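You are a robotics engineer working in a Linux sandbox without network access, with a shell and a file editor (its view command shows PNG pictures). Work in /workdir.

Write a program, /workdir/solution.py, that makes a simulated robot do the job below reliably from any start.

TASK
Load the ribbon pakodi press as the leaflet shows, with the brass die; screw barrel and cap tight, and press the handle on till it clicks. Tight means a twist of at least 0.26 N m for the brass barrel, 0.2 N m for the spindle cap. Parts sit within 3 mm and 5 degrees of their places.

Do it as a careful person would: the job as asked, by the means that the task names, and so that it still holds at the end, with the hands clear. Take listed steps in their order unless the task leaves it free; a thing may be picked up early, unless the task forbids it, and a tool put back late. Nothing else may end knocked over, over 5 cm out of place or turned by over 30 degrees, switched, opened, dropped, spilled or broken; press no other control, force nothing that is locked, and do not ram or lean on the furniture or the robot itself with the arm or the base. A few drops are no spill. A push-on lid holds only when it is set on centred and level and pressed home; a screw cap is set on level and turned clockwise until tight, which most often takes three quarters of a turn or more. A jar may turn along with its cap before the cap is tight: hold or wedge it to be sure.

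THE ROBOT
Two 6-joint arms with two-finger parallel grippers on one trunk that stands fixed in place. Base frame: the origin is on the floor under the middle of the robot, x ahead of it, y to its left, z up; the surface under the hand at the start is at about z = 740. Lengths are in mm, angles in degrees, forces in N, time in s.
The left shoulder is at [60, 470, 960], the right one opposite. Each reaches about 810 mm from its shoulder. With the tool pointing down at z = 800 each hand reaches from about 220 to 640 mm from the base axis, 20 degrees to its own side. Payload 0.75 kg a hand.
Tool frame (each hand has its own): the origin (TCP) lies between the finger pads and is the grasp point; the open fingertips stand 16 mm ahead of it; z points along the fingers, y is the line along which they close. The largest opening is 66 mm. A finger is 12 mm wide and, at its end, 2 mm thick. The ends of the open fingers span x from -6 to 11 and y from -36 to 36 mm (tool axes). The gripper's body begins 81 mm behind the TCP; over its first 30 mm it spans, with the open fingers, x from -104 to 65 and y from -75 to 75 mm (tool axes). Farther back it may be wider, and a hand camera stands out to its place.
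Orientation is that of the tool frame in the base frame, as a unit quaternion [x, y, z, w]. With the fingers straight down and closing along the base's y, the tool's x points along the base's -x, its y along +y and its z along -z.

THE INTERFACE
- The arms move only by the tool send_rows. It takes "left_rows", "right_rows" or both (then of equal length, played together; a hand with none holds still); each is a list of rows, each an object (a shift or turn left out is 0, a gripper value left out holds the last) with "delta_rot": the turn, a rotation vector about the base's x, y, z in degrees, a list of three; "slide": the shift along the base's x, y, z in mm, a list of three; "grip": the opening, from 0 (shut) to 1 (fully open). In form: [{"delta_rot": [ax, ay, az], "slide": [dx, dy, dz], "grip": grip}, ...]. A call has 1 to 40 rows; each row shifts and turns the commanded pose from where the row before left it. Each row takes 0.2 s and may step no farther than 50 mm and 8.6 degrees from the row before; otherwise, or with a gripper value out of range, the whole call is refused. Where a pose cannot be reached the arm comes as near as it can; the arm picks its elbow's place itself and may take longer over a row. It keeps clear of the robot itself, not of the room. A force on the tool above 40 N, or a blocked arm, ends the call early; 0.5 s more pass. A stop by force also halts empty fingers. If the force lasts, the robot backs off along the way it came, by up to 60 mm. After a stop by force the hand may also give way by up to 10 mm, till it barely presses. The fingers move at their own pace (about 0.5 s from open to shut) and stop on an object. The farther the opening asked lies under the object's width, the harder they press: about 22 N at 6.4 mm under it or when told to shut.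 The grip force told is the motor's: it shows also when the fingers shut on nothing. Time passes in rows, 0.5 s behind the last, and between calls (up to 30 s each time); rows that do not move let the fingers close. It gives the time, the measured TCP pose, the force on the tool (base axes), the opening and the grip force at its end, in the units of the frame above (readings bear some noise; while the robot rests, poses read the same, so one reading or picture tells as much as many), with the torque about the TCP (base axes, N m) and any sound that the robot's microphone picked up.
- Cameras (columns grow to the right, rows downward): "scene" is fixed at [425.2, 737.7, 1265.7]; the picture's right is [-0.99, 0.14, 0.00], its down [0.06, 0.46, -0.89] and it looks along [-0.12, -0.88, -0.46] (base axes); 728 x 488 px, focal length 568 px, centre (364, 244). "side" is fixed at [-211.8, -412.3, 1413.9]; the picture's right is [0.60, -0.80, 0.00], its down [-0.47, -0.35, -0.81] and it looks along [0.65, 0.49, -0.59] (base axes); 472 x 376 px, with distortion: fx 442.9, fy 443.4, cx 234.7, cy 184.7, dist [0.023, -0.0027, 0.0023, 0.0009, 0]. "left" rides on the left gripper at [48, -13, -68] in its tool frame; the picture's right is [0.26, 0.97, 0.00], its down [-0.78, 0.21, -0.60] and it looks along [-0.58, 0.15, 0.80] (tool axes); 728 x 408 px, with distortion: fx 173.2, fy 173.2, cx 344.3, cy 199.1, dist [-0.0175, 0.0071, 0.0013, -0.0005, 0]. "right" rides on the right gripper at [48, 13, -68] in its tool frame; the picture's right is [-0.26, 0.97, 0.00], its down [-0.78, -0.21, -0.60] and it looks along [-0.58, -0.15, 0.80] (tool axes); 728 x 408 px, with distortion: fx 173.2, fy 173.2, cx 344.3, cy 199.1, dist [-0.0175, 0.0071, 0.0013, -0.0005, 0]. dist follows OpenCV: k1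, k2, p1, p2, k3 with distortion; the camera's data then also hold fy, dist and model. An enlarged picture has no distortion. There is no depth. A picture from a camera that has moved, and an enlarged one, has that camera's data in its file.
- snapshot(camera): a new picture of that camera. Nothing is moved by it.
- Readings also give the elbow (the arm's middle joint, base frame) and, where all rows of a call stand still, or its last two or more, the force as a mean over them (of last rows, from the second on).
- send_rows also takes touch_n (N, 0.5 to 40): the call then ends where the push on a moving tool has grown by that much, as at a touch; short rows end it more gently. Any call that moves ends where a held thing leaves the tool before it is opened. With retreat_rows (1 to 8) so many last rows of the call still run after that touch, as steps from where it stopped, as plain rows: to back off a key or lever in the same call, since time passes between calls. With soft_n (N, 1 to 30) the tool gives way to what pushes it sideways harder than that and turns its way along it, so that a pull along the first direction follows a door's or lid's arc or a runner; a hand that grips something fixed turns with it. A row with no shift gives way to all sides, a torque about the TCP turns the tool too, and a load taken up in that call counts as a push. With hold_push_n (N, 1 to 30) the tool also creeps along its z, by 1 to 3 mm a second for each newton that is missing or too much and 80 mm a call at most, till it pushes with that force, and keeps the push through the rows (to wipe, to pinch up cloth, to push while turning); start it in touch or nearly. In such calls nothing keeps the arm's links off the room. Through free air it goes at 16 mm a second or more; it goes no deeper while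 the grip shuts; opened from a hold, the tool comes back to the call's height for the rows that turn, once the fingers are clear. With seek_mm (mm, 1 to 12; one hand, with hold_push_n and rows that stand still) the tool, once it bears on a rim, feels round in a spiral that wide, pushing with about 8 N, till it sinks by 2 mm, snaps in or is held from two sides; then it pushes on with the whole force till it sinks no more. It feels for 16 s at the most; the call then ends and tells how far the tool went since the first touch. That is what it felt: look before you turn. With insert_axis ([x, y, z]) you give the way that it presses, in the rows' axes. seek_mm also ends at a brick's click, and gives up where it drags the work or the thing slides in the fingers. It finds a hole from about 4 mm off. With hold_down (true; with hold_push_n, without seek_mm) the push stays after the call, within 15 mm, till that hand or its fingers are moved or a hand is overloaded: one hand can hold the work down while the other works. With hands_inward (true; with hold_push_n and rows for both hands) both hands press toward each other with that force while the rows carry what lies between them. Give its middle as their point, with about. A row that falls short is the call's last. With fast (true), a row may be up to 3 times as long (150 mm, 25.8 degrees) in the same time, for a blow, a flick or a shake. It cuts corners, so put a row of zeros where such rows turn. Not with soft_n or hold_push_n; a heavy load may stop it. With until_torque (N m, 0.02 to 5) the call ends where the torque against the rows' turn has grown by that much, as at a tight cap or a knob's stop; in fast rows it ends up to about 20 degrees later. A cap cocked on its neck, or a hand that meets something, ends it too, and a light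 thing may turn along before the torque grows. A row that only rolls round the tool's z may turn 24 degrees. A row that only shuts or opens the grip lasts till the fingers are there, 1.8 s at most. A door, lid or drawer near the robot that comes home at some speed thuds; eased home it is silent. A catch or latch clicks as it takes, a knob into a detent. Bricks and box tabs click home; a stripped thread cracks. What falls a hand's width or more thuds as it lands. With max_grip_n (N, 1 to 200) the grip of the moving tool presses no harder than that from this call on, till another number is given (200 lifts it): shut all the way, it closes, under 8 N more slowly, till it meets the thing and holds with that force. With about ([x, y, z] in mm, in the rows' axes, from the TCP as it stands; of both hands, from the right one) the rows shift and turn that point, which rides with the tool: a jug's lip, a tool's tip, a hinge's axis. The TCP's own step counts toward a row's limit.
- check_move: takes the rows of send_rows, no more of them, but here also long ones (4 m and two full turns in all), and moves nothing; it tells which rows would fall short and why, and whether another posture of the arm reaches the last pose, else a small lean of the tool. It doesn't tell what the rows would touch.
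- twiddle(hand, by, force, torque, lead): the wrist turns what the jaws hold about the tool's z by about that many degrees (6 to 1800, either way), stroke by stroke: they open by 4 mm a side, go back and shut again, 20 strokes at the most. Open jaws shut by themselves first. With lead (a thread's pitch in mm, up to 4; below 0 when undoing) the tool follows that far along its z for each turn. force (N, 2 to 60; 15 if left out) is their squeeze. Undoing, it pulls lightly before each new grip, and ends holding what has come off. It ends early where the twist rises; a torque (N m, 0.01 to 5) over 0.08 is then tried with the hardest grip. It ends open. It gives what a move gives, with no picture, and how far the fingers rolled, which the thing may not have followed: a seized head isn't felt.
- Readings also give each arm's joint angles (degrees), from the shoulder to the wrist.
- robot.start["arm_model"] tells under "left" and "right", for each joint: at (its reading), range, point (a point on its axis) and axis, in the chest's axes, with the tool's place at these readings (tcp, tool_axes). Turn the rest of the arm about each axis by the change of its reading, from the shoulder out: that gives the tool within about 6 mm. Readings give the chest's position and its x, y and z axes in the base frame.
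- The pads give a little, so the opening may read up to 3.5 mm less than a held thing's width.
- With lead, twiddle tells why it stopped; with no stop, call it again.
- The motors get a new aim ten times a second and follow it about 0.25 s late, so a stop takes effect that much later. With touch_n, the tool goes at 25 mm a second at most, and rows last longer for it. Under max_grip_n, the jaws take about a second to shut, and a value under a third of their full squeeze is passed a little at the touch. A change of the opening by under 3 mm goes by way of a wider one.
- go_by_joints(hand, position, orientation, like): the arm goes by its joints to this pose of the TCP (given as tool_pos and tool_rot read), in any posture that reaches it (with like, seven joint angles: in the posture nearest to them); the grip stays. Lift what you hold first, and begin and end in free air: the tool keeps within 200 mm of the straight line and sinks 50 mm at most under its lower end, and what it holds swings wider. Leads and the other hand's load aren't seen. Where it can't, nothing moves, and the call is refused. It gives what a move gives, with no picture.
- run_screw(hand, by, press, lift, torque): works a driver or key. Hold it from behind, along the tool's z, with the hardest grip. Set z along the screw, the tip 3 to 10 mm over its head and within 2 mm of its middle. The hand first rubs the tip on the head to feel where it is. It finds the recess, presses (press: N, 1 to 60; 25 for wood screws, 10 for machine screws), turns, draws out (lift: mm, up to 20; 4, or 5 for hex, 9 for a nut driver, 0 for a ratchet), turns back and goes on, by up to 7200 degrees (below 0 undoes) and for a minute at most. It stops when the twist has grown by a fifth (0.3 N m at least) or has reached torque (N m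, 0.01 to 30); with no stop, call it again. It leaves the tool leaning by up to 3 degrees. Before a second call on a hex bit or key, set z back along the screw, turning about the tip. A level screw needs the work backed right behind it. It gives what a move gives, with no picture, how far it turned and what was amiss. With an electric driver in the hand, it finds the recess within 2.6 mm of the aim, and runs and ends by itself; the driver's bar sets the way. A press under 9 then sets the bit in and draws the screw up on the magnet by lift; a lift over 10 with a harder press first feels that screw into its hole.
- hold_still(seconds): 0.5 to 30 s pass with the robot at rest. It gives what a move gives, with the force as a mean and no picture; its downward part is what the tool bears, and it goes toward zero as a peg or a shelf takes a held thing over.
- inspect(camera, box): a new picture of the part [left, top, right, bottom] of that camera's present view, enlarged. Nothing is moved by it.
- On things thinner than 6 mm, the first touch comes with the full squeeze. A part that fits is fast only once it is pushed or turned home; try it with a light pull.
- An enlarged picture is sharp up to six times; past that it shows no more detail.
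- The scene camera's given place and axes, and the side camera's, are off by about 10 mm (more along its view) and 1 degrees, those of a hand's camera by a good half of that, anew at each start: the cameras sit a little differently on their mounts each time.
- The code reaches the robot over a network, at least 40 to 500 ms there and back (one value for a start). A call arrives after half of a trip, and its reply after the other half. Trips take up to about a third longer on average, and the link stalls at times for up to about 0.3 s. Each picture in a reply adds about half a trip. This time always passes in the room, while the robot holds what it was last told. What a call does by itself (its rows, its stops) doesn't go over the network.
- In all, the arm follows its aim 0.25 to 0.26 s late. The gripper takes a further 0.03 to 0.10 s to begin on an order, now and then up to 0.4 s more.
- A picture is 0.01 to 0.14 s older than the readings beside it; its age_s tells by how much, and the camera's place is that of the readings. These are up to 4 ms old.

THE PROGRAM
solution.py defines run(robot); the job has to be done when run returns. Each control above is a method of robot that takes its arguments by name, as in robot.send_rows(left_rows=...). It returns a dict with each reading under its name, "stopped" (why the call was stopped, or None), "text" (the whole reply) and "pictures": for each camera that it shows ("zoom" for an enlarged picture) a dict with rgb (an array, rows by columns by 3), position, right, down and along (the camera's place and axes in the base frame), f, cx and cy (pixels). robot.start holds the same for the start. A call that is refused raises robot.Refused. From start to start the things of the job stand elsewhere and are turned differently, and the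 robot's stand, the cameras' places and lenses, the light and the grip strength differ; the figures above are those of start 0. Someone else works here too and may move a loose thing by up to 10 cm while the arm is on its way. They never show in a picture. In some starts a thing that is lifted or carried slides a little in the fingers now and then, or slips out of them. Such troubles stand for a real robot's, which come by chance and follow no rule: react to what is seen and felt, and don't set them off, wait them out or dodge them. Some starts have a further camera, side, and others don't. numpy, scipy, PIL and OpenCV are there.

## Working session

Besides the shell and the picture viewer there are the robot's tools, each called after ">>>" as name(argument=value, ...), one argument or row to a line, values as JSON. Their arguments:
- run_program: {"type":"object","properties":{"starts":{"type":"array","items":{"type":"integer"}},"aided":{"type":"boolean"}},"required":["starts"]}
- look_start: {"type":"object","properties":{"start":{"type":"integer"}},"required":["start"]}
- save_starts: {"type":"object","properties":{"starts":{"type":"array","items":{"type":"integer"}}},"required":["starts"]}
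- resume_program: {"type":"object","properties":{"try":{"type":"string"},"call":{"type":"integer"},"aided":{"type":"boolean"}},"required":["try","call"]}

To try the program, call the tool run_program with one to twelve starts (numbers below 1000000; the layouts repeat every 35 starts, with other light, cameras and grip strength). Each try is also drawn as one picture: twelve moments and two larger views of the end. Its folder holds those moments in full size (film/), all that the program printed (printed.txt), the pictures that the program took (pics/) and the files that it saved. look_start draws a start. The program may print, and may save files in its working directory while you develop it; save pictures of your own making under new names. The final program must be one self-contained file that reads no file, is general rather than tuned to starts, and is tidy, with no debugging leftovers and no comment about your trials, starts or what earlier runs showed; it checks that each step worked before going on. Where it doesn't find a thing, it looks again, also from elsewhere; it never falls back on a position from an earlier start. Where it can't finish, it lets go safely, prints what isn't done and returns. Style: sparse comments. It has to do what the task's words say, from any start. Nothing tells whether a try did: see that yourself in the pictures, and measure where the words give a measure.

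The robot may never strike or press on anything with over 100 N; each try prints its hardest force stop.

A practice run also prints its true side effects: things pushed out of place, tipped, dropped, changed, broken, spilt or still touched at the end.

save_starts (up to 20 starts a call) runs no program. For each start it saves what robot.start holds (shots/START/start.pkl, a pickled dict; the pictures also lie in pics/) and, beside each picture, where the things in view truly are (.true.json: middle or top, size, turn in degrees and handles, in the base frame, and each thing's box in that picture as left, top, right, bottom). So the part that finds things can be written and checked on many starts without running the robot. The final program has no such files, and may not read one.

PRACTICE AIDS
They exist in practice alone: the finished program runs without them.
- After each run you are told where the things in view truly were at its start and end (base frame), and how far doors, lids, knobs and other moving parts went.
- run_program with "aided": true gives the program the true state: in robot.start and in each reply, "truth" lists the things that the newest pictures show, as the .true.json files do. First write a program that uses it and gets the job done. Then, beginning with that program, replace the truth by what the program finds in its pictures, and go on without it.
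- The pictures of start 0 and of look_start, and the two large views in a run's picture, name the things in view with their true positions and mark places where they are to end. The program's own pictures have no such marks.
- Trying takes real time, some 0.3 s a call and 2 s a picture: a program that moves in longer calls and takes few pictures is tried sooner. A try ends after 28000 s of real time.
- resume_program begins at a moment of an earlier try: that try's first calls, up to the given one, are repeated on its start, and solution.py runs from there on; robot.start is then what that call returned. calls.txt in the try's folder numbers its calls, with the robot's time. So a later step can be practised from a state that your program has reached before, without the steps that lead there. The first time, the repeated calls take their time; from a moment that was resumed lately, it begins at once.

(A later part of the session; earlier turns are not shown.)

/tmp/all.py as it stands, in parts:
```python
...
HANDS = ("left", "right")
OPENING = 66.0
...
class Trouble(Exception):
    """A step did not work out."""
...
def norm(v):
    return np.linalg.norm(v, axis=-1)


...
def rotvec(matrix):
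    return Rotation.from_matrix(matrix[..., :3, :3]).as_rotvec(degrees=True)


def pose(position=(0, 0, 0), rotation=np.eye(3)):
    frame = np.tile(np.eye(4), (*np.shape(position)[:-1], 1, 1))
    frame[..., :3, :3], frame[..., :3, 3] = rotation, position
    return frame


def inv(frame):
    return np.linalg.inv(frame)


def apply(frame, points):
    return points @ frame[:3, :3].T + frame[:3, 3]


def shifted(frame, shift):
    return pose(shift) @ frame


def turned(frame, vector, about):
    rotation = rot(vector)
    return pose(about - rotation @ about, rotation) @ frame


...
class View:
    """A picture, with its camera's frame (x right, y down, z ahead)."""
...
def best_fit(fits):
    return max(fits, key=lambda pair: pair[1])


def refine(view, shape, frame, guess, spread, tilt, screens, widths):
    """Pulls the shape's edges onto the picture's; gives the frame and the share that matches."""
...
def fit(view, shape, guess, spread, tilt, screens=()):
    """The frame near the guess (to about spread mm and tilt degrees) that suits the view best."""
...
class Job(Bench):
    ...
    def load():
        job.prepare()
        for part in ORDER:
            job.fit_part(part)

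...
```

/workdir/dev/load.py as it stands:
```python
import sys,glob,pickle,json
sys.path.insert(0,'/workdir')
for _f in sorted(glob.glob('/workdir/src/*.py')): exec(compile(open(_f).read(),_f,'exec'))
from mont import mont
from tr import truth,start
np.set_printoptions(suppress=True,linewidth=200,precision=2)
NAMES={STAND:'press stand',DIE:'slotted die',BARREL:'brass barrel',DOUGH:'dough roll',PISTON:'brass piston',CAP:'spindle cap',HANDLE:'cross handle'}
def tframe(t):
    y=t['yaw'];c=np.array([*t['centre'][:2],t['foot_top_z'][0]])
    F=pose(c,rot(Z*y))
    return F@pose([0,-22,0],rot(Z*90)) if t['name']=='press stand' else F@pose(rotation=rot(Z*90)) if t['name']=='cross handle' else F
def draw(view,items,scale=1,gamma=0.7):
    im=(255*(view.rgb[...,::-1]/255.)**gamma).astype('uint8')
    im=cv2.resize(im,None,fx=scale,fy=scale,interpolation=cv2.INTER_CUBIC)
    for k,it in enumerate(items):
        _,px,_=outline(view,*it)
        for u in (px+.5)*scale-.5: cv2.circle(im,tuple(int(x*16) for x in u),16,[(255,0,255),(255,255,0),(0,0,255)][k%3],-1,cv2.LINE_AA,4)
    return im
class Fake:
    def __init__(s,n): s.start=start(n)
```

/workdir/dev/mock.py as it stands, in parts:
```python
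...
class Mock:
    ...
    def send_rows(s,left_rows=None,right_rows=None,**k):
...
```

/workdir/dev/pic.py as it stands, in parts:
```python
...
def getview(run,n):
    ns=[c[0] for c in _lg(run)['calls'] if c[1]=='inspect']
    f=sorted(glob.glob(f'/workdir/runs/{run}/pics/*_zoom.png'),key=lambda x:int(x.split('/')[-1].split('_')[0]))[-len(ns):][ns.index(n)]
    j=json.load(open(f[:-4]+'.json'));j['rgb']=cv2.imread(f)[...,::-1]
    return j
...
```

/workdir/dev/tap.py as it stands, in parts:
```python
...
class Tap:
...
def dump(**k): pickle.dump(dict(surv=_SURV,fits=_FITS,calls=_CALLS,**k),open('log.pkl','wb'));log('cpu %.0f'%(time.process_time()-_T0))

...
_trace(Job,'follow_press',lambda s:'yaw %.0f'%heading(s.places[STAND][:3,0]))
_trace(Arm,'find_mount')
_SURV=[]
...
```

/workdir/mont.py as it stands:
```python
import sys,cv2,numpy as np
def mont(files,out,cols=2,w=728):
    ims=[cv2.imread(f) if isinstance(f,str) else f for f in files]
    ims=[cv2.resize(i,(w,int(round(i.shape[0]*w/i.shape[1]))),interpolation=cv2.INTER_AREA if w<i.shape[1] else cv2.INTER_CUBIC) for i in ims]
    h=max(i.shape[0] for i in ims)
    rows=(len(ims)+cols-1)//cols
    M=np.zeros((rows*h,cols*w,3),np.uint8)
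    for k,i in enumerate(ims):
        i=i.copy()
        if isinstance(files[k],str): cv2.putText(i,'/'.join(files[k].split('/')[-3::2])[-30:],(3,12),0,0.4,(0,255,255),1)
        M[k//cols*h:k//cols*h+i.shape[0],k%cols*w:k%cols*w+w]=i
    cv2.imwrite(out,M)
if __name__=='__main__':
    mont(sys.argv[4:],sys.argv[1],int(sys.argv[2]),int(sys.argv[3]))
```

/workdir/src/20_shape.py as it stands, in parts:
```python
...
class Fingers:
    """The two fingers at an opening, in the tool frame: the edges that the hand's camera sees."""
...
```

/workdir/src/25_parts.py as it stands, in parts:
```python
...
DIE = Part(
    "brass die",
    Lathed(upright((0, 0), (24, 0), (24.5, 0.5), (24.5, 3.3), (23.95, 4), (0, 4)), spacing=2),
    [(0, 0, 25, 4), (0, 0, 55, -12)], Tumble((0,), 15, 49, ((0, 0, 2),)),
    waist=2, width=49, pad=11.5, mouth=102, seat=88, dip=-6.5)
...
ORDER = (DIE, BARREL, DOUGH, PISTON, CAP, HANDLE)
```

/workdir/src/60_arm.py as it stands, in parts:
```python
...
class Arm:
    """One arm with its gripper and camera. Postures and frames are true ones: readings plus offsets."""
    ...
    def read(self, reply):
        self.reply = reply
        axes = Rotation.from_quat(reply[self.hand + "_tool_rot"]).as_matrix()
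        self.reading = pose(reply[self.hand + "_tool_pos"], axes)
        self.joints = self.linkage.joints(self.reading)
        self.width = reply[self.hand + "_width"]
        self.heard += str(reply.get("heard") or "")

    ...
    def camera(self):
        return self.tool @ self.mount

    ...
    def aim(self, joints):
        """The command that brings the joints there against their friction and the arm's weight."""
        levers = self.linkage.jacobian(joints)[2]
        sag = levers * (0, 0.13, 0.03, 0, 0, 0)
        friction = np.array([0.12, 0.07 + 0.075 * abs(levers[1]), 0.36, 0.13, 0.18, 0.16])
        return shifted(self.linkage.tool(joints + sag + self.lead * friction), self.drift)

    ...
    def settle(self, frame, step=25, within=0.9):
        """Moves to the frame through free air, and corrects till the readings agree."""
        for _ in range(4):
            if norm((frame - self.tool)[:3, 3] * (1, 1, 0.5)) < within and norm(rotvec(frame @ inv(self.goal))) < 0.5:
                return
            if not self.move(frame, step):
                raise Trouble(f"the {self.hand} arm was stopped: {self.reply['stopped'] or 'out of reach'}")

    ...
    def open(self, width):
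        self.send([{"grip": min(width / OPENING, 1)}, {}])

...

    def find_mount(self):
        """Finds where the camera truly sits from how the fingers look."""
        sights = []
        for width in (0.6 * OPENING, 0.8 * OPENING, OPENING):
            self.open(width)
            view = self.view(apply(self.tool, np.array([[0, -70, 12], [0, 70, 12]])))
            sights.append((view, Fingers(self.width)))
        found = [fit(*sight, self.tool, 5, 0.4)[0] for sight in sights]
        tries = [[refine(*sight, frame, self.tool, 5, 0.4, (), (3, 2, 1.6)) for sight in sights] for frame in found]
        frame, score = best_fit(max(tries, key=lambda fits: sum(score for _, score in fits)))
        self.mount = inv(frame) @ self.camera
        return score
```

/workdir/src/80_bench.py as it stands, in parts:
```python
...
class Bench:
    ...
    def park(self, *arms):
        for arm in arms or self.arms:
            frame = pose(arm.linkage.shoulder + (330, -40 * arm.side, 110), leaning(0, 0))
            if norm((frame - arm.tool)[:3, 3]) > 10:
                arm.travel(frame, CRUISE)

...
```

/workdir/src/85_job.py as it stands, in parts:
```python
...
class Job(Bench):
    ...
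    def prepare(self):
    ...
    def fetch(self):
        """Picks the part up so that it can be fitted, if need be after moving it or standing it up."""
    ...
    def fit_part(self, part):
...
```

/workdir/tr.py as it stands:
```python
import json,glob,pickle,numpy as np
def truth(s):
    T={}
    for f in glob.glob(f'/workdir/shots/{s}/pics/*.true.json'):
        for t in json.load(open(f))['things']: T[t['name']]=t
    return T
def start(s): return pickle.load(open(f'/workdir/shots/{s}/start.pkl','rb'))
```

View /tmp/m1.png

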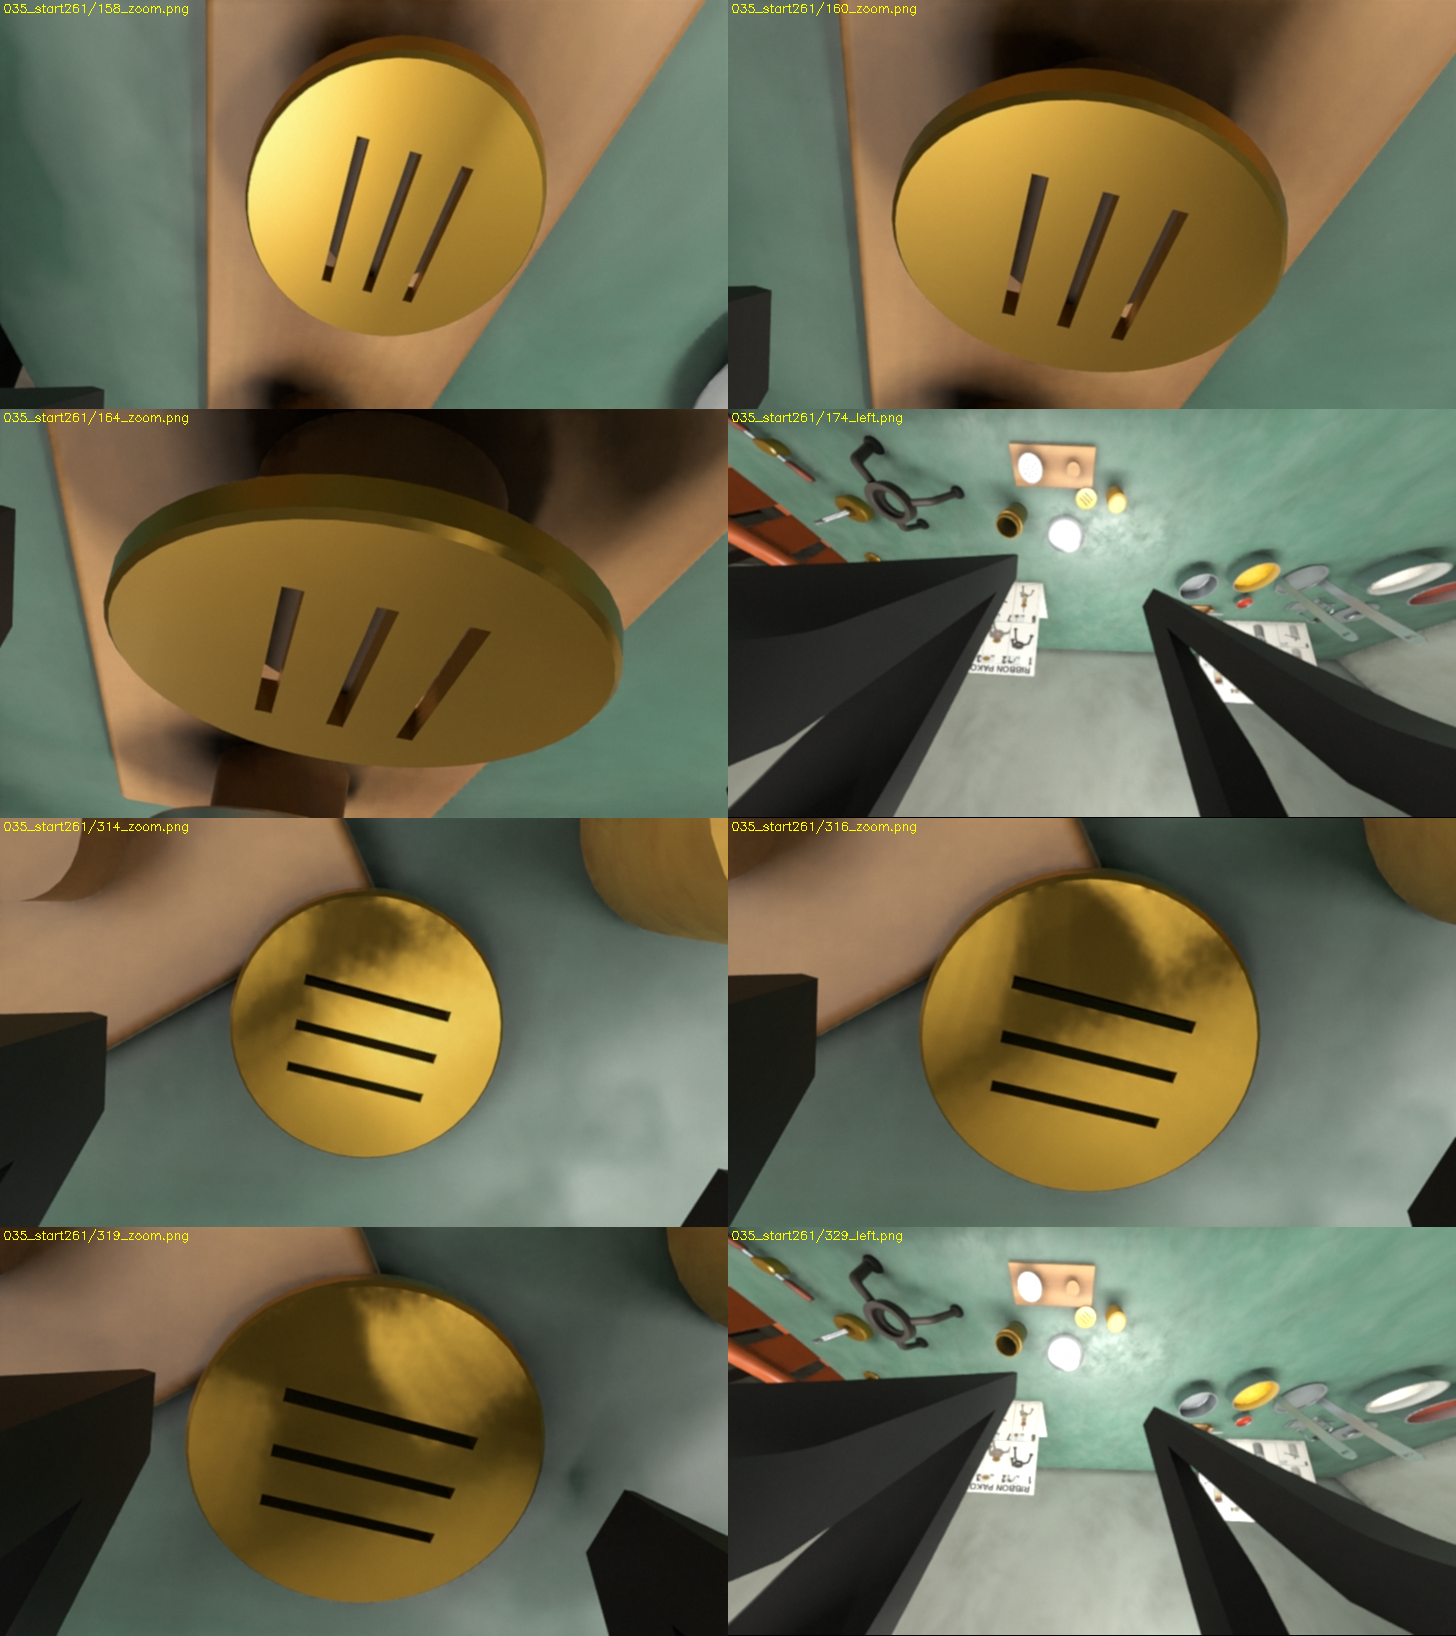

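```bash
cd /workdir; cp solution.py dev/final_v035.py; cat > solution.py <<'EOF'
exec(open('/workdir/dev/load.py').read())
def show(tag,r):
    print(tag,r['clock'],r['left_tool_pos'],r['left_tool_rot'],'w',r['left_width'],r['left_gripper_force'],'F',r['left_wrist_force'],r['stopped'],r.get('heard'))
    for t in r.get('truth') or []:
        if t['name']=='slotted die': print('   ',t['centre'],t.get('foot_top_z'))
def run(robot):
    show('start',robot.start)
    show('snap',robot.snapshot(camera='left'))
    robot.inspect(camera='left',box=[180,60,540,262])
    r=robot.send_rows(left_rows=[{'grip':0},{}],max_grip_n=200);show('shut',r);print(r['text'])
    show('snap',robot.snapshot(camera='left'))
EOF
```

```text
(no output)
```

>>> resume_program(
  try="035_start261",
  call=139,
  aided=true,
)

```text
start 261: the program crashed; ended at 179 s after 1 calls; force stops 0; side effects: none; picture: runs/036_start261/film.png
truly, at the start (base frame, mm): press stand middle [334.0, -140.0, 791.0], turned -122.0 degrees; slotted die middle [277.0, 234.0, 768.0], turned -92.0 degrees; dough roll middle [327.0, 325.0, 773.0], turned 30.0 degrees; brass piston middle [499.0, -414.0, 753.0], turned 16.0 degrees; brass barrel middle [365.0, 92.0, 785.0], turned -70.0 degrees; spindle cap middle [351.0, -317.0, 792.0], turned 99.0 degrees; cross handle middle [245.0, -368.0, 753.0], turned 21.0 degrees; sev die middle [273.0, 148.0, 768.0], turned -92.0 degrees; die rest middle [275.0, 191.0, 753.0], turned -92.0 degrees; steel saucer middle [420.0, 210.0, 746.0], turned -90.0 degrees
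truly, at the end (base frame, mm): press stand middle [334.0, -140.0, 791.0], turned -122.0 degrees; slotted die middle [277.0, 234.0, 768.0], turned -92.0 degrees; dough roll middle [327.0, 325.0, 773.0], turned 30.0 degrees; brass piston middle [499.0, -414.0, 753.0], turned 16.0 degrees; brass barrel middle [365.0, 92.0, 785.0], turned -70.0 degrees; spindle cap middle [351.0, -317.0, 792.0], turned 99.0 degrees; cross handle middle [245.0, -368.0, 753.0], turned 21.0 degrees; die rest middle [275.0, 191.0, 753.0], turned -92.0 degrees; sev die middle [273.0, 148.0, 768.0], turned -92.0 degrees; steel saucer middle [420.0, 210.0, 746.0], turned -90.0 degrees
start 178.6 [284.0, 247.3, 790.6] [0.699, 0.642, -0.226, 0.219] w 65.9 0.0 F [-3.0, 1.7, 1.7] None None
    [277.0, 234.0, 768.0] [766.0, 770.0]
Traceback (most recent call last):
  File "solution.py", line 8, in run
    show('snap',robot.snapshot(camera='left'))
    ~~~~^^^^^^^^^^^^^^^^^^^^^^^^^^^^^^^^^^^^^^
  File "solution.py", line 3, in show
    print(tag,r['clock'],r['left_tool_pos'],r['left_tool_rot'],'w',r['left_width'],r['left_gripper_force'],'F',r['left_wrist_force'],r['stopped'],r.get('heard'))
              ~^^^^^^^^^
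KeyError: 'clock'
```

```bash
cd /workdir; sed -i "s/^    print(tag,r\['clock'\]/    if 'clock' in r: print(tag,r['clock']/" solution.py; cat solution.py | head -4
```

```text
exec(open('/workdir/dev/load.py').read())
def show(tag,r):
    if 'clock' in r: print(tag,r['clock'],r['left_tool_pos'],r['left_tool_rot'],'w',r['left_width'],r['left_gripper_force'],'F',r['left_wrist_force'],r['stopped'],r.get('heard'))
    for t in r.get('truth') or []:
```

>>> resume_program(
  try="035_start261",
  call=139,
  aided=true,
)

```text
start 261: the program ran to its end; ended at 182 s after 4 calls; force stops 0; side effects: none; picture: runs/037_start261/film.png
truly, at the start (base frame, mm): press stand middle [334.0, -140.0, 791.0], turned -122.0 degrees; slotted die middle [277.0, 234.0, 768.0], turned -92.0 degrees; dough roll middle [327.0, 325.0, 773.0], turned 30.0 degrees; brass piston middle [499.0, -414.0, 753.0], turned 16.0 degrees; brass barrel middle [365.0, 92.0, 785.0], turned -70.0 degrees; spindle cap middle [351.0, -317.0, 792.0], turned 99.0 degrees; cross handle middle [245.0, -368.0, 753.0], turned 21.0 degrees; sev die middle [273.0, 148.0, 768.0], turned -92.0 degrees; die rest middle [275.0, 191.0, 753.0], turned -92.0 degrees; steel saucer middle [420.0, 210.0, 746.0], turned -90.0 degrees
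truly, at the end (base frame, mm): press stand middle [334.0, -140.0, 791.0], turned -122.0 degrees; slotted die middle [330.0, 226.0, 748.0], turned -18.0 degrees; dough roll middle [327.0, 325.0, 773.0], turned 30.0 degrees; brass piston middle [499.0, -414.0, 753.0], turned 16.0 degrees; brass barrel middle [365.0, 92.0, 785.0], turned -70.0 degrees; spindle cap middle [351.0, -317.0, 792.0], turned 99.0 degrees; cross handle middle [245.0, -368.0, 753.0], turned 21.0 degrees; die rest middle [275.0, 191.0, 753.0], turned -92.0 degrees; sev die middle [273.0, 148.0, 768.0], turned -92.0 degrees; steel saucer middle [420.0, 210.0, 746.0], turned -90.0 degrees
start 178.6 [284.2, 247.2, 790.5] [0.699, 0.642, -0.226, 0.219] w 65.9 0.0 F [-3.9, 1.2, 3.0] None None
    [277.0, 234.0, 768.0] [766.0, 770.0]
    [277.0, 234.0, 768.0] [766.0, 770.0]
shut 181.4 [285.0, 247.3, 790.8] [0.7, 0.641, -0.226, 0.22] w 0.0 23.9 F [-2.7, 0.8, 1.1] None None
    [330.0, 226.0, 748.0] [739.0, 757.0]
clock: 181.4
left_tool_pos: [285.0, 247.3, 790.8]
left_tool_rot: [0.7, 0.641, -0.226, 0.22]
left_wrist_force: [-2.7, 0.8, 1.1]
left_mean force: [-2.75, 0.74, 1.69]
left_moment: [0.0, -0.02, 0.07]
left_width: 0.0
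left_gripper_force: 23.9
left_joint angles: [24.1, 16.8, 0.0, 141.6, 80.1, 34.5, -144.5]
left_elbow: [191.1, 410.9, 1230.0]
right_tool_pos: [390.6, -435.0, 1069.3]
right_tool_rot: [-0.032, 0.999, -0.007, 0.008]
right_wrist_force: [3.2, 0.3, 1.5]
right_mean force: [2.98, 0.56, 0.55]
right_moment: [-0.05, 0.07, -0.06]
right_width: 65.9
right_gripper_force: 0.1
right_joint angles: [6.5, -5.6, 0.0, 94.8, -0.8, 90.1, 2.8]
right_elbow: [90.1, -467.0, 1263.9]
left joints allow a turn about the tool's z of: [30.0, -320.0]
chest position: [-0.1, -0.1, 960.0]
chest axes: [[1.0, 0.0, 0.0], [0.0, 1.0, 0.0], [0.0, 0.0, 1.0]]
    [330.0, 226.0, 748.0] [739.0, 757.0]
```

```bash
cd /workdir; ls runs/037_start261/pics; P=runs/037_start261/pics; python3 mont.py /tmp/m1.png 2 728 $(ls $P/*.png | tail -4)
```

```text
166_zoom.json
166_zoom.png
167_left.json
167_left.png
168_zoom.json
168_zoom.png
170_left.json
170_left.png
```

View /tmp/m1.png

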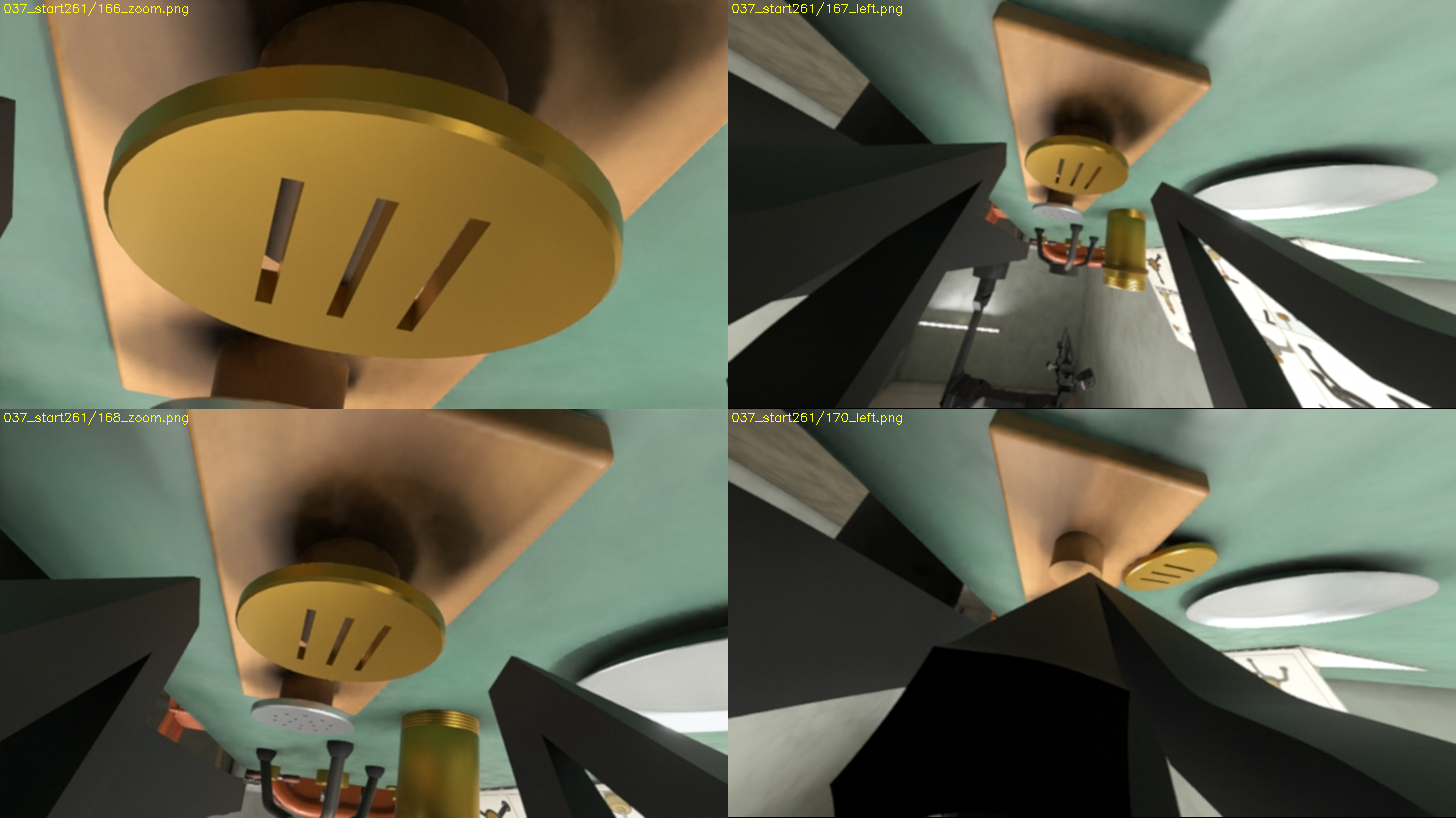

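```bash
cd /workdir; cat > solution.py <<'EOF'
exec(open('/workdir/dev/load.py').read()); exec(open('/workdir/dev/tap.py').read())
def run(robot):
    job=Job(Tap(robot))
    try:
        m0=[a.mount.copy() for a in job.arms]
        job.prepare()
        for a,m in zip(job.arms,m0): print(a.hand,'mount shift',(a.mount-m)[:3,3],'turn',rotvec(a.mount@inv(m)),'offs',a.offsets)
        job.part=DIE;job.fetch()
    except Trouble as e: print(e)
    finally: dump()
EOF
```

```text
(no output)
```

>>> run_program(
  starts=[261],
  aided=true,
)

```text
start 261: the program ran to its end; ended at 174 s after 129 calls; force stops 0; side effects: press die is still touched; picture: runs/038_start261/film.png
truly, at the start (base frame, mm): press stand middle [334.0, -140.0, 791.0], turned -122.0 degrees; slotted die middle [277.0, 234.0, 768.0], turned -92.0 degrees; dough roll middle [327.0, 325.0, 773.0], turned 30.0 degrees; brass piston middle [499.0, -414.0, 753.0], turned 16.0 degrees; brass barrel middle [365.0, 92.0, 785.0], turned -70.0 degrees; spindle cap middle [351.0, -317.0, 792.0], turned 99.0 degrees; cross handle middle [245.0, -368.0, 753.0], turned 21.0 degrees; sev die middle [273.0, 148.0, 768.0], turned -92.0 degrees; die rest middle [275.0, 191.0, 753.0], turned -92.0 degrees; steel saucer middle [420.0, 210.0, 746.0], turned -90.0 degrees
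truly, at the end (base frame, mm): press stand middle [334.0, -140.0, 791.0], turned -122.0 degrees; slotted die middle [278.0, 232.0, 818.0], turned -90.0 degrees; dough roll middle [327.0, 325.0, 773.0], turned 30.0 degrees; brass piston middle [499.0, -414.0, 753.0], turned 16.0 degrees; brass barrel middle [365.0, 92.0, 785.0], turned -70.0 degrees; spindle cap middle [351.0, -317.0, 792.0], turned 99.0 degrees; cross handle middle [245.0, -368.0, 753.0], turned 21.0 degrees; die rest middle [275.0, 191.0, 753.0], turned -92.0 degrees; sev die middle [273.0, 148.0, 768.0], turned -92.0 degrees; steel saucer middle [420.0, 210.0, 746.0], turned -90.0 degrees
left mount shift [-10.65   0.12  12.32] turn [0.13 0.61 0.92] offs [-0.55  0.59 -0.42  1.11 -0.52 -2.16]
right mount shift [-3.99  1.41  3.86] turn [ 0.03 -0.12 -0.21] offs [-0.21  0.33 -0.54  0.9   0.96  3.75]
```

```bash
cd /workdir; grep -n "Fingers\|find_mount\|calibrate\|fit brass\|fit stand" runs/038_start261/log.txt | cut -c1-200; echo; for r in runs/0[23]*; do [ -f $r/log.txt ] && grep -h "find_mount" $r/log.txt | awk '{printf "%s ", $6}'; done; echo; cat runs/035_start261/pics/$(ls runs/035_start261/pics | grep zoom.json | head -1); ls runs/035_start261/pics | grep png | head -14 | tr '\n' ' '
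```

```text
10:12 fit Fingers 0.31 at 384.0 431.3 1073.2 d -6.7 0.2 4.2 tilt 104.9 145.7 yaw -179.4
11:12 fit Fingers 0.35 at 384.7 431.3 1072.6 d -6.0 0.2 3.6 tilt 179.8 3.3 yaw -179.6
12:12 fit Fingers 0.42 at 381.4 431.2 1079.2 d -9.3 0.1 10.2 tilt 36.8 175.9 yaw -178.9
13:12 ## find_mount [] -> 0.55 
17:18 fit Fingers 0.73 at 385.7 -432.2 1073.2 d -3.9 -1.4 3.8 tilt -64.8 -167.5 yaw -180.0
18:18 fit Fingers 0.75 at 385.5 -432.4 1073.2 d -4.1 -1.6 3.8 tilt -54.2 -171.1 yaw -179.9
19:18 fit Fingers 0.74 at 385.5 -432.4 1073.4 d -4.1 -1.6 4.0 tilt -82.2 -159.6 yaw -179.8
20:18 ## find_mount [] -> 0.74 
33:53 fit stand 0.72 at 315.9 -115.1 742.4 d 27.8 6.1 2.4 tilt 1.1 0.2 yaw 87.8
36:56 fit stand 0.76 at 320.6 -125.4 746.4 d 4.5 -8.5 4.0 tilt -1.1 -0.3 yaw 86.5
38:58 fit stand 0.76 at 316.0 -119.6 745.1 d -4.2 4.1 -1.3 tilt 0.2 0.4 yaw 86.5
40:60 fit stand 0.75 at 309.1 -116.6 741.8 d -7.5 3.4 -3.3 tilt 1.6 1.0 yaw 87.7
44:64 fit stand 0.72 at 319.0 -125.8 742.0 d 8.3 -6.7 0.3 tilt -0.6 -1.2 yaw 92.6
46:66 fit stand 0.76 at 323.9 -135.1 737.8 d 6.8 -10.3 -4.2 tilt -1.7 -3.2 yaw 90.7
48:68 fit stand 0.71 at 322.8 -125.0 740.8 d 3.9 7.5 3.1 tilt 0.6 -2.1 yaw 92.3
50:70 fit stand 0.79 at 313.8 -132.4 740.3 d -5.8 -6.5 -0.4 tilt -2.5 -1.5 yaw 91.8
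53:72 ## calibrate [] -> None ['-0.5 0.6 -0.4 1.1 -0.5 -2.2', '-0.2 0.3 -0.5 0.9 1.0 3.8']
86:122 fit brass die 0.74 at 280.5 235.7 769.2 d 5.9 -2.5 7.0 tilt 0.1 0.3 yaw -2.5
88:124 fit brass die 0.73 at 280.4 235.6 769.2 d -0.1 -0.1 -0.0 tilt -0.0 0.5 yaw -2.5
90:126 fit brass die 0.72 at 281.2 235.2 769.4 d 0.7 -0.4 0.3 tilt -0.2 0.6 yaw -1.9
93:129 fit brass die 0.69 at 281.8 234.4 819.0 d 1.3 -1.1 -0.2 tilt -0.2 -0.2 yaw -1.7

0.80 0.74 0.79 0.73 0.80 0.74 0.80 0.75 0.78 0.75 0.72 0.69 0.79 0.76 0.80 0.79 0.80 0.68 0.81 0.67 0.81 0.71 0.80 0.78 0.79 0.75 0.81 0.72 0.80 0.75 0.79 0.73 0.79 0.77 0.80 0.71 0.78 0.75 0.77 0.71 0.76 0.68 0.78 0.77 0.79 0.72 0.78 0.75 0.77 0.70 0.77 0.68 0.77 0.76 0.78 0.74 0.75 0.68 0.80 0.67 0.78 0.77 0.79 0.71 0.79 0.71 0.80 0.76 0.80 0.73 0.75 0.77 0.82 0.77 0.77 0.80 0.78 0.76 0.81 0.68 0.79 0.69 0.75 0.70 0.78 0.73 0.81 0.74 0.78 0.79 0.80 0.74 0.72 0.74 0.80 0.74 0.78 0.71 0.77 0.69 0.55 0.74 
{"position": [342.5, 417.5, 1137.9], "right": [-0.2584, 0.966, -0.001], "down": [0.7774, 0.2085, 0.5936], "along": [0.5736, 0.1526, -0.8048], "f": 497.1, "cx": 406.7, "cy": 257.6, "age_s": 0.116}000_left.png 000_right.png 000_scene.png 000_side.png 010_zoom.png 012_zoom.png 015_zoom.png 017_zoom.png 019_zoom.png 022_zoom.png 026_left.png 027_zoom.png 028_zoom.png 029_zoom.png 
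```

```bash
cd /workdir; cat > dev/mnt.py <<'EOF'
exec(open('/workdir/dev/load.py').read())
import os,time
from multiprocessing import Pool
ARMS={h:Arm(Fake(0),h) for h in HANDS}
def sights(run,hand):
    fs=sorted(glob.glob(run+'/pics/*_zoom.png'),key=lambda f:int(os.path.basename(f).split('_')[0]))[:6][3*HANDS.index(hand):][:3]
    out=[]
    for f,w in zip(fs,WIDTHS):
        p=json.load(open(f[:-3]+'json'));p['rgb']=cv2.imread(f)[...,::-1]
        out.append((View(p,ARMS[hand].mount),Fingers(w)))
    return out
WIDTHS=(39.6,52.8,65.9)
EOF
cat > /tmp/t1.py <<'EOF'
exec(open('/workdir/dev/mnt.py').read())
seen=set();D=[]
for r in sorted(glob.glob('runs/0[123]*/log.pkl'))[::-1]:
    n=r.split('start')[1].split('/')[0]
    if n in seen: continue
    try: L=pickle.load(open(r,'rb'))
    except Exception as e: continue
    F=[f for f in L['fits'] if f['name']=='Fingers']
    if len(F)!=6: continue
    seen.add(n)
    if len(seen)<3: print([ (c[3].get('left_width'),c[3].get('right_width')) for c in L['calls'][6:18:2]])
    for k in (0,3):
        f=max(F[k:k+3],key=lambda f:f['score'])
        d=(inv(f['F'])@f['cam']-inv(f['guess'])@f['cam'])[:3,3]@(inv(f['guess'])@f['cam'])[:3,:3]
        D.append([int(n),k//3,*d,f['score']])
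D=np.array(D);print(len(D),D[:,2:5].mean(0),D[:,2:5].std(0),D[:,2:5].min(0),D[:,2:5].max(0))
print(np.sort(D[:,4]).round(1))
EOF
python3 /tmp/t1.py; python3 mont.py /tmp/m1.png 2 728 runs/038_start261/ov/008.jpg runs/038_start261/ov/012.jpg runs/038_start261/ov/014.jpg runs/038_start261/ov/018.jpg; nproc
```

```text
[(40.0, 65.9), (53.1, 65.9), (65.9, 65.9), (65.9, 40.0), (65.9, 53.1), (65.9, 65.9)]
[(40.2, 65.9), (53.0, 65.9), (65.9, 65.9), (65.9, 40.2), (65.9, 53.0), (65.9, 65.9)]
120 [-0.36  0.53  0.36] [3.45 3.64 6.68] [-13.72  -9.02 -14.95] [ 9.45  7.58 16.18]
[-14.9 -14.6 -14.4 -13.5 -13.2 -12.5 -12.3 -12.1 -10.8  -9.9  -9.6  -7.9  -7.7  -7.7  -7.4  -7.3  -6.9  -6.1  -5.7  -5.6  -5.4  -5.2  -5.1  -5.1  -5.   -4.8  -4.8  -4.6  -4.4  -4.4  -4.2  -4.1  -4.1
  -4.   -3.9  -3.9  -3.9  -3.8  -3.7  -3.1  -2.4  -2.3  -1.9  -1.6  -1.4  -1.2  -1.1  -1.   -0.8  -0.2  -0.1   0.    0.1   0.1   0.2   0.2   0.5   0.6   0.9   1.    1.1   1.1   1.3   1.5   1.7   1.8
   1.9   2.    2.2   2.5   2.5   2.6   2.7   2.8   2.8   2.8   2.9   2.9   2.9   2.9   3.1   3.1   3.1   3.2   3.5   3.6   3.8   4.2   4.2   4.7   4.9   5.1   5.2   5.4   5.5   5.6   5.8   6.6   6.6
   6.7   6.7   6.9   6.9   6.9   7.2   7.6   7.9   9.5  10.   10.1  10.4  10.7  11.4  11.5  11.5  11.8  12.7  12.7  13.5  16.2]
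2
```

View /tmp/m1.png

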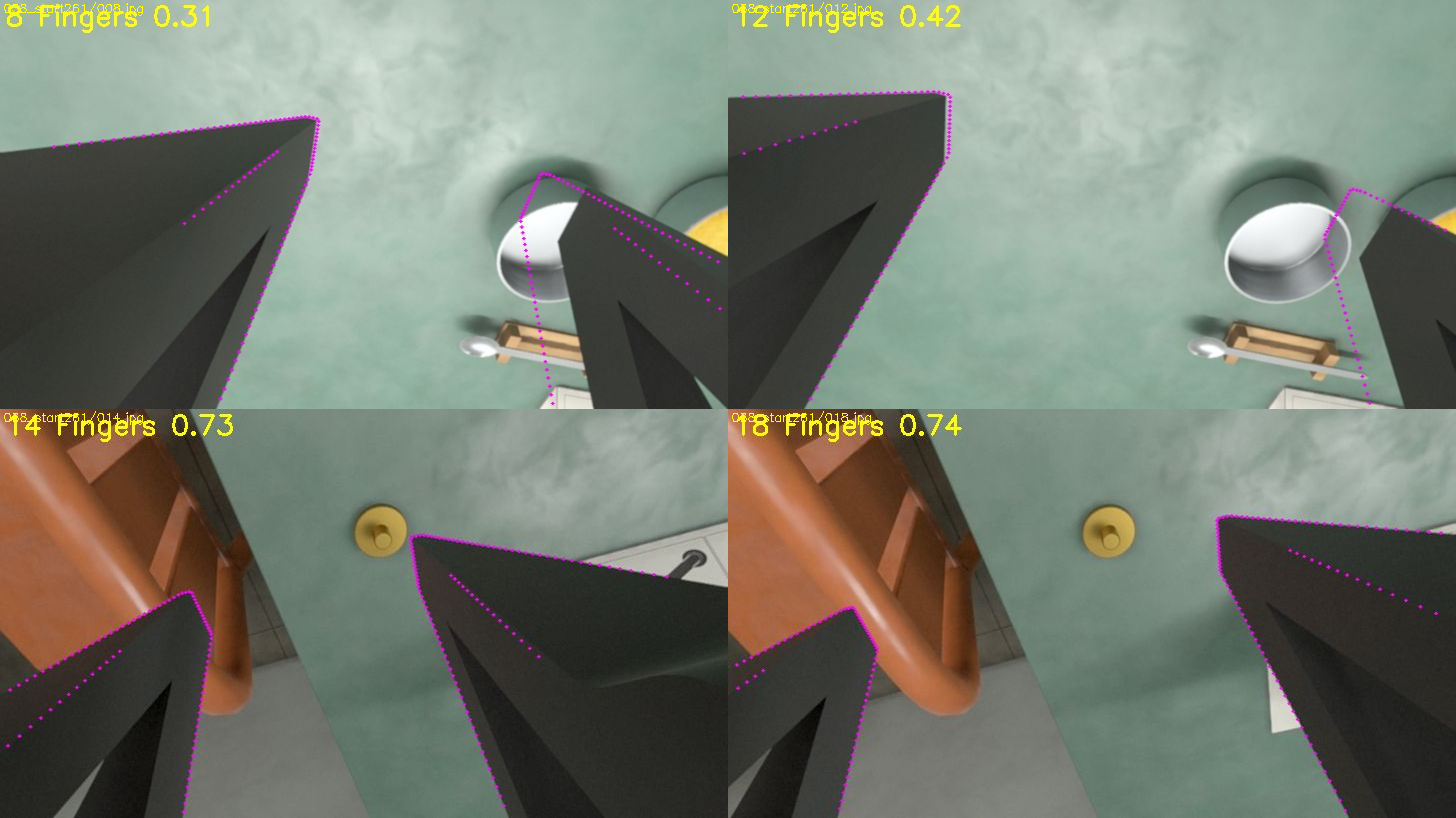

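```bash
cd /workdir; sed -i 's/^WIDTHS=.*/WIDTHS=(40.1,53.05,65.9)/' dev/mnt.py; cat > /tmp/t2.py <<'EOF'
exec(open('/workdir/dev/mnt.py').read())
cv2.setNumThreads(1)
def old(S,tool,cam):
    found=[fit(*s,tool,5,0.4)[0] for s in S]
    tries=[[refine(*s,f,tool,5,0.4,(),(3,2,1.6)) for s in S] for f in found]
    b=max(tries,key=lambda fits:sum(s for _,s in fits));return best_fit(b)[0],[s for _,s in b]
def new(S,tool,cam):
    guesses=[shifted(tool,d*cam[:3,2]) for d in (-20,0,20)]
    found=[fit(*s,g,7,0.4)[0] for s in S for g in guesses]
    tries=[[refine(*s,f,tool,7,0.4,(),(3,2,1.6)) for s in S] for f in found]
    b=max(tries,key=lambda fits:sum(s for _,s in fits));return best_fit(b)[0],[s for _,s in b]
def job(a):
    r,h=a;S=sights(r,h);cam=ARMS[h].mount
    Fo,so=old(S,np.eye(4),cam);t=time.time();Fn,sn=new(S,np.eye(4),cam);t=time.time()-t
    rng=np.random.default_rng(abs(hash(a))%2**31);e=[]
    for k in range(2):
        g=pose(Fn[:3,3]+cam[:3,:3]@np.r_[rng.uniform(-14,14,2),(-1)**k*rng.uniform(15,32)])
        F,s=new(S,g,cam);e.append(norm(apply(F,12*Z)-apply(Fn,12*Z)))
    return r,h,Fn[:3,3]@cam[:3,:3],norm(apply(Fo,12*Z)-apply(Fn,12*Z)),min(so),max(so),min(sn),max(sn),max(e),t
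runs={}
for r in sorted(glob.glob('runs/0[23]*')):
    if os.path.exists(r+'/calls.txt') and open(r+'/calls.txt').read().split('\n')[7:8][0:1] and os.path.exists(r+'/pics/000_left.png') and len(glob.glob(r+'/pics/0[012]?_zoom.png'))>=6 and '038' not in r: runs[r.split('start')[1]]=r
R=Pool(2).map(job,[(r,h) for r in runs.values() for h in HANDS])
pickle.dump(R,open('/tmp/R.pkl','wb'))
print(len(R))
for x in R:
    if x[3]>0.4 or x[6]<0.62 or x[8]>0.6 or abs(x[2][2])>15: print(x[0],x[1],x[2],np.round(x[3:],2))
A=np.array([x[3:] for x in R]);print(A.mean(0),A.min(0),A.max(0))
EOF
OMP_NUM_THREADS=1 timeout 570 python3 /tmp/t2.py
```

```text
108
runs/020_start152 left [-2.85  0.2  -5.46] [0.01 0.77 0.78 0.77 0.78 0.65 0.45]
runs/022_start162 right [ 2.29 -1.12 13.97] [0.03 0.59 0.68 0.59 0.68 0.07 0.4 ]
runs/022_start167 right [  0.61   0.54 -11.31] [0.01 0.51 0.66 0.5  0.67 0.03 0.8 ]
runs/034_start187 left [ -2.27   1.01 -10.9 ] [0.55 0.75 0.77 0.76 0.77 0.55 0.36]
runs/029_start202 right [ 0.23 -3.71 -3.11] [0.   0.6  0.67 0.6  0.67 0.04 0.36]
runs/032_start226 left [ 1.17 -2.51  5.78] [0.01 0.75 0.77 0.75 0.77 0.75 0.42]
runs/032_start232 right [ 0.72 -5.11 13.36] [0.02 0.52 0.69 0.52 0.69 0.06 1.07]
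runs/034_start143 left [4.07 5.06 6.23] [0.   0.71 0.73 0.71 0.73 0.68 0.58]
runs/035_start261 left [  4.1    3.04 -21.91] [7.07 0.43 0.54 0.7  0.79 0.03 0.4 ]
[0.09 0.72 0.76 0.73 0.76 0.09 0.49] [0.   0.43 0.54 0.5  0.67 0.02 0.35] [7.07 0.81 0.82 0.81 0.82 0.75 1.28]
```

```bash
cd /workdir; cat dev/ed.py; python3 - <<'EOF'
import re
p='/workdir/src/60_arm.py';s=open(p).read()
i=s.index('    def find_mount(self):')
print(repr(s[i:][-120:]))
s=s[:i]+'''    def sight_fingers(self):
        """Where the camera sits by how the fingers look, and the match. It is least sure along its view."""
        sights = []
        for width in (0.6 * OPENING, 0.8 * OPENING, OPENING):
            self.open(width)
            view = self.view(apply(self.tool, np.array([[0, -70, 12], [0, 70, 12]])))
            sights.append((view, Fingers(self.width)))
        guesses = [shifted(self.tool, depth * self.camera[:3, 2]) for depth in (-20, 0, 20)]
        found = [fit(*sight, guess, 7, 0.4)[0] for sight in sights for guess in guesses]
        tries = [[refine(*sight, frame, self.tool, 7, 0.4, (), (3, 2, 1.6)) for sight in sights] for frame in found]
        frame, score = best_fit(max(tries, key=lambda fits: sum(score for _, score in fits)))
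        return inv(frame) @ self.camera, score

    def find_mount(self):
        """Finds where the camera truly sits, if need be with the fingers before other backgrounds."""
        start, fits = self.tool, []
        for turn in (0, -40, 40):
            self.settle(turned(start, turn * self.side * Z, start[:3, 3]), within=5)
            fits.append(self.sight_fingers())
            if fits[-1][1] > 0.62:
                break
        self.mount, score = best_fit(fits)
        if score < 0.45:
            raise Trouble(f"the {self.hand} camera does not make out the fingers")


'''
open(p,'w').write(s)
EOF
sed -i "s/^_trace(Arm,'find_mount')/_trace(Arm,'sight_fingers')/" dev/tap.py
grep -n "find_mount\|def " dev/mock.py | head -40; ls shots | tr '\n' ' '; cat tr.py
```

```text
def sub(f,*pairs):
    f='/workdir/'+f;s=open(f).read()
    for a,b in zip(pairs[::2],pairs[1::2]):
        assert s.count(a)==1,(f,a,s.count(a));s=s.replace(a,b)
    open(f,'w').write(s)
'key=lambda fits: sum(score for _, score in fits)))\n        self.mount = inv(frame) @ self.camera\n        return score\n\n\n'
5:    def __init__(s,n):
13:    def lay(s,p,t,yaw,at):
17:    def rec(s,k,v):
19:    def send_rows(s,left_rows=None,right_rows=None,**k):
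55:def see(arm,shape,guess,spread,tilt,screens=(),above=0):
61:Arm.see=see;Arm.find_mount=lambda s:1;Arm.aim=lambda s,j:shifted(s.linkage.tool(j),s.drift)
62:def read_table(arm):
68:def scan(arm,spots,sought,doubt,*a): return [(.7,p,arm.robot.P[p].copy()) for p,_,_ in sought]
70:def _init(s,r): _ji(s,r);r.job=s
73:def _pick(s,h,*a): h.arm.robot.note.append('%s%d/%.1f'%(h.arm.hand[0],h.lean,h.cost));_pk(s,h,*a)
75:def one(n):
0 1 10 11 12 13 14 15 16 17 18 19 2 20 21 22 23 24 25 26 27 28 29 3 30 31 32 33 34 4 5 6 7 8 9 import json,glob,pickle,numpy as np
def truth(s):
    T={}
    for f in glob.glob(f'/workdir/shots/{s}/pics/*.true.json'):
        for t in json.load(open(f))['things']: T[t['name']]=t
    return T
def start(s): return pickle.load(open(f'/workdir/shots/{s}/start.pkl','rb'))
```

>>> save_starts(
  starts=[261],
)

```text
shots/261: start.pkl, pics/000_scene.true.json, pics/000_right.true.json, pics/000_left.true.json, pics/000_side.true.json
```

```bash
cd /workdir; sed -i 's/start, fits = self.tool, \[\]/start, fits = self.goal, []/' src/60_arm.py; cat > solution.py <<'EOF'
exec(open('/workdir/dev/load.py').read()); exec(open('/workdir/dev/tap.py').read())
_sf=Arm.sight_fingers
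def sf(s):
    m,sc=_sf(s);print(s.hand,(m-s.mount)[:3,3],round(sc,2));return m,sc-0.19
Arm.sight_fingers=sf
def run(robot):
    t=Tap(robot);s0=start(261)
    now=t.start;t.start=s0
    job=Job(t)
    for a in job.arms: a.read(now);a.goal=a.tool;a.command=a.aim(a.joints)
    job.fallen.add(DIE)
    try:
        job.prepare()
        for p in ORDER: job.fit_part(p)
        job.park()
    except Trouble as e: print(e)
    finally: dump()
EOF
```

```text
(no output)
```

>>> resume_program(
  try="035_start261",
  call=145,
  aided=true,
)

```text
start 261: the program ran to its end; ended at 1664 s after 1072 calls; force stops 0; side effects: none; picture: runs/040_start261/film.png
truly, at the start (base frame, mm): press stand middle [334.0, -140.0, 791.0], turned -122.0 degrees; slotted die middle [277.0, 234.0, 768.0], turned -92.0 degrees; dough roll middle [327.0, 325.0, 773.0], turned 30.0 degrees; brass piston middle [499.0, -414.0, 753.0], turned 16.0 degrees; brass barrel middle [365.0, 92.0, 785.0], turned -70.0 degrees; spindle cap middle [351.0, -317.0, 792.0], turned 99.0 degrees; cross handle middle [245.0, -368.0, 753.0], turned 21.0 degrees; sev die middle [273.0, 148.0, 768.0], turned -92.0 degrees; die rest middle [275.0, 191.0, 753.0], turned -92.0 degrees; steel saucer middle [420.0, 210.0, 746.0], turned -90.0 degrees
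truly, at the end (base frame, mm): press stand middle [328.0, -140.0, 791.0], turned -127.0 degrees; slotted die middle [310.0, -126.0, 830.0], turned -12.0 degrees; dough roll middle [311.0, -127.0, 865.0], turned -57.0 degrees; brass piston middle [311.0, -126.0, 911.0], turned 63.0 degrees; brass barrel middle [311.0, -126.0, 877.0], turned -163.0 degrees; spindle cap middle [311.0, -126.0, 962.0], turned -24.0 degrees; cross handle middle [311.0, -126.0, 1013.0], turned -10.0 degrees; steel saucer middle [420.0, 210.0, 746.0], turned -90.0 degrees; empty tin middle [560.0, 610.0, 763.0], turned -90.0 degrees; die rest middle [275.0, 191.0, 753.0], turned -92.0 degrees; sev die middle [273.0, 148.0, 768.0], turned -92.0 degrees
left [-12.42  -2.11  19.03] 0.79
left [-12.81  -1.25  18.85] 0.78
left [-12.48  -2.06  18.99] 0.8
right [-4.08  1.64  3.76] 0.75
right [-4.1   1.03  3.67] 0.77
right [-4.23  1.26  3.75] 0.75
Fitting the spindle cap: the spindle cap is not where it was.
Fitting the handle: the right arm was stopped: stopped in row 8 (right hand): the held thing left the tool; the commanded pose is now the measured one.
```

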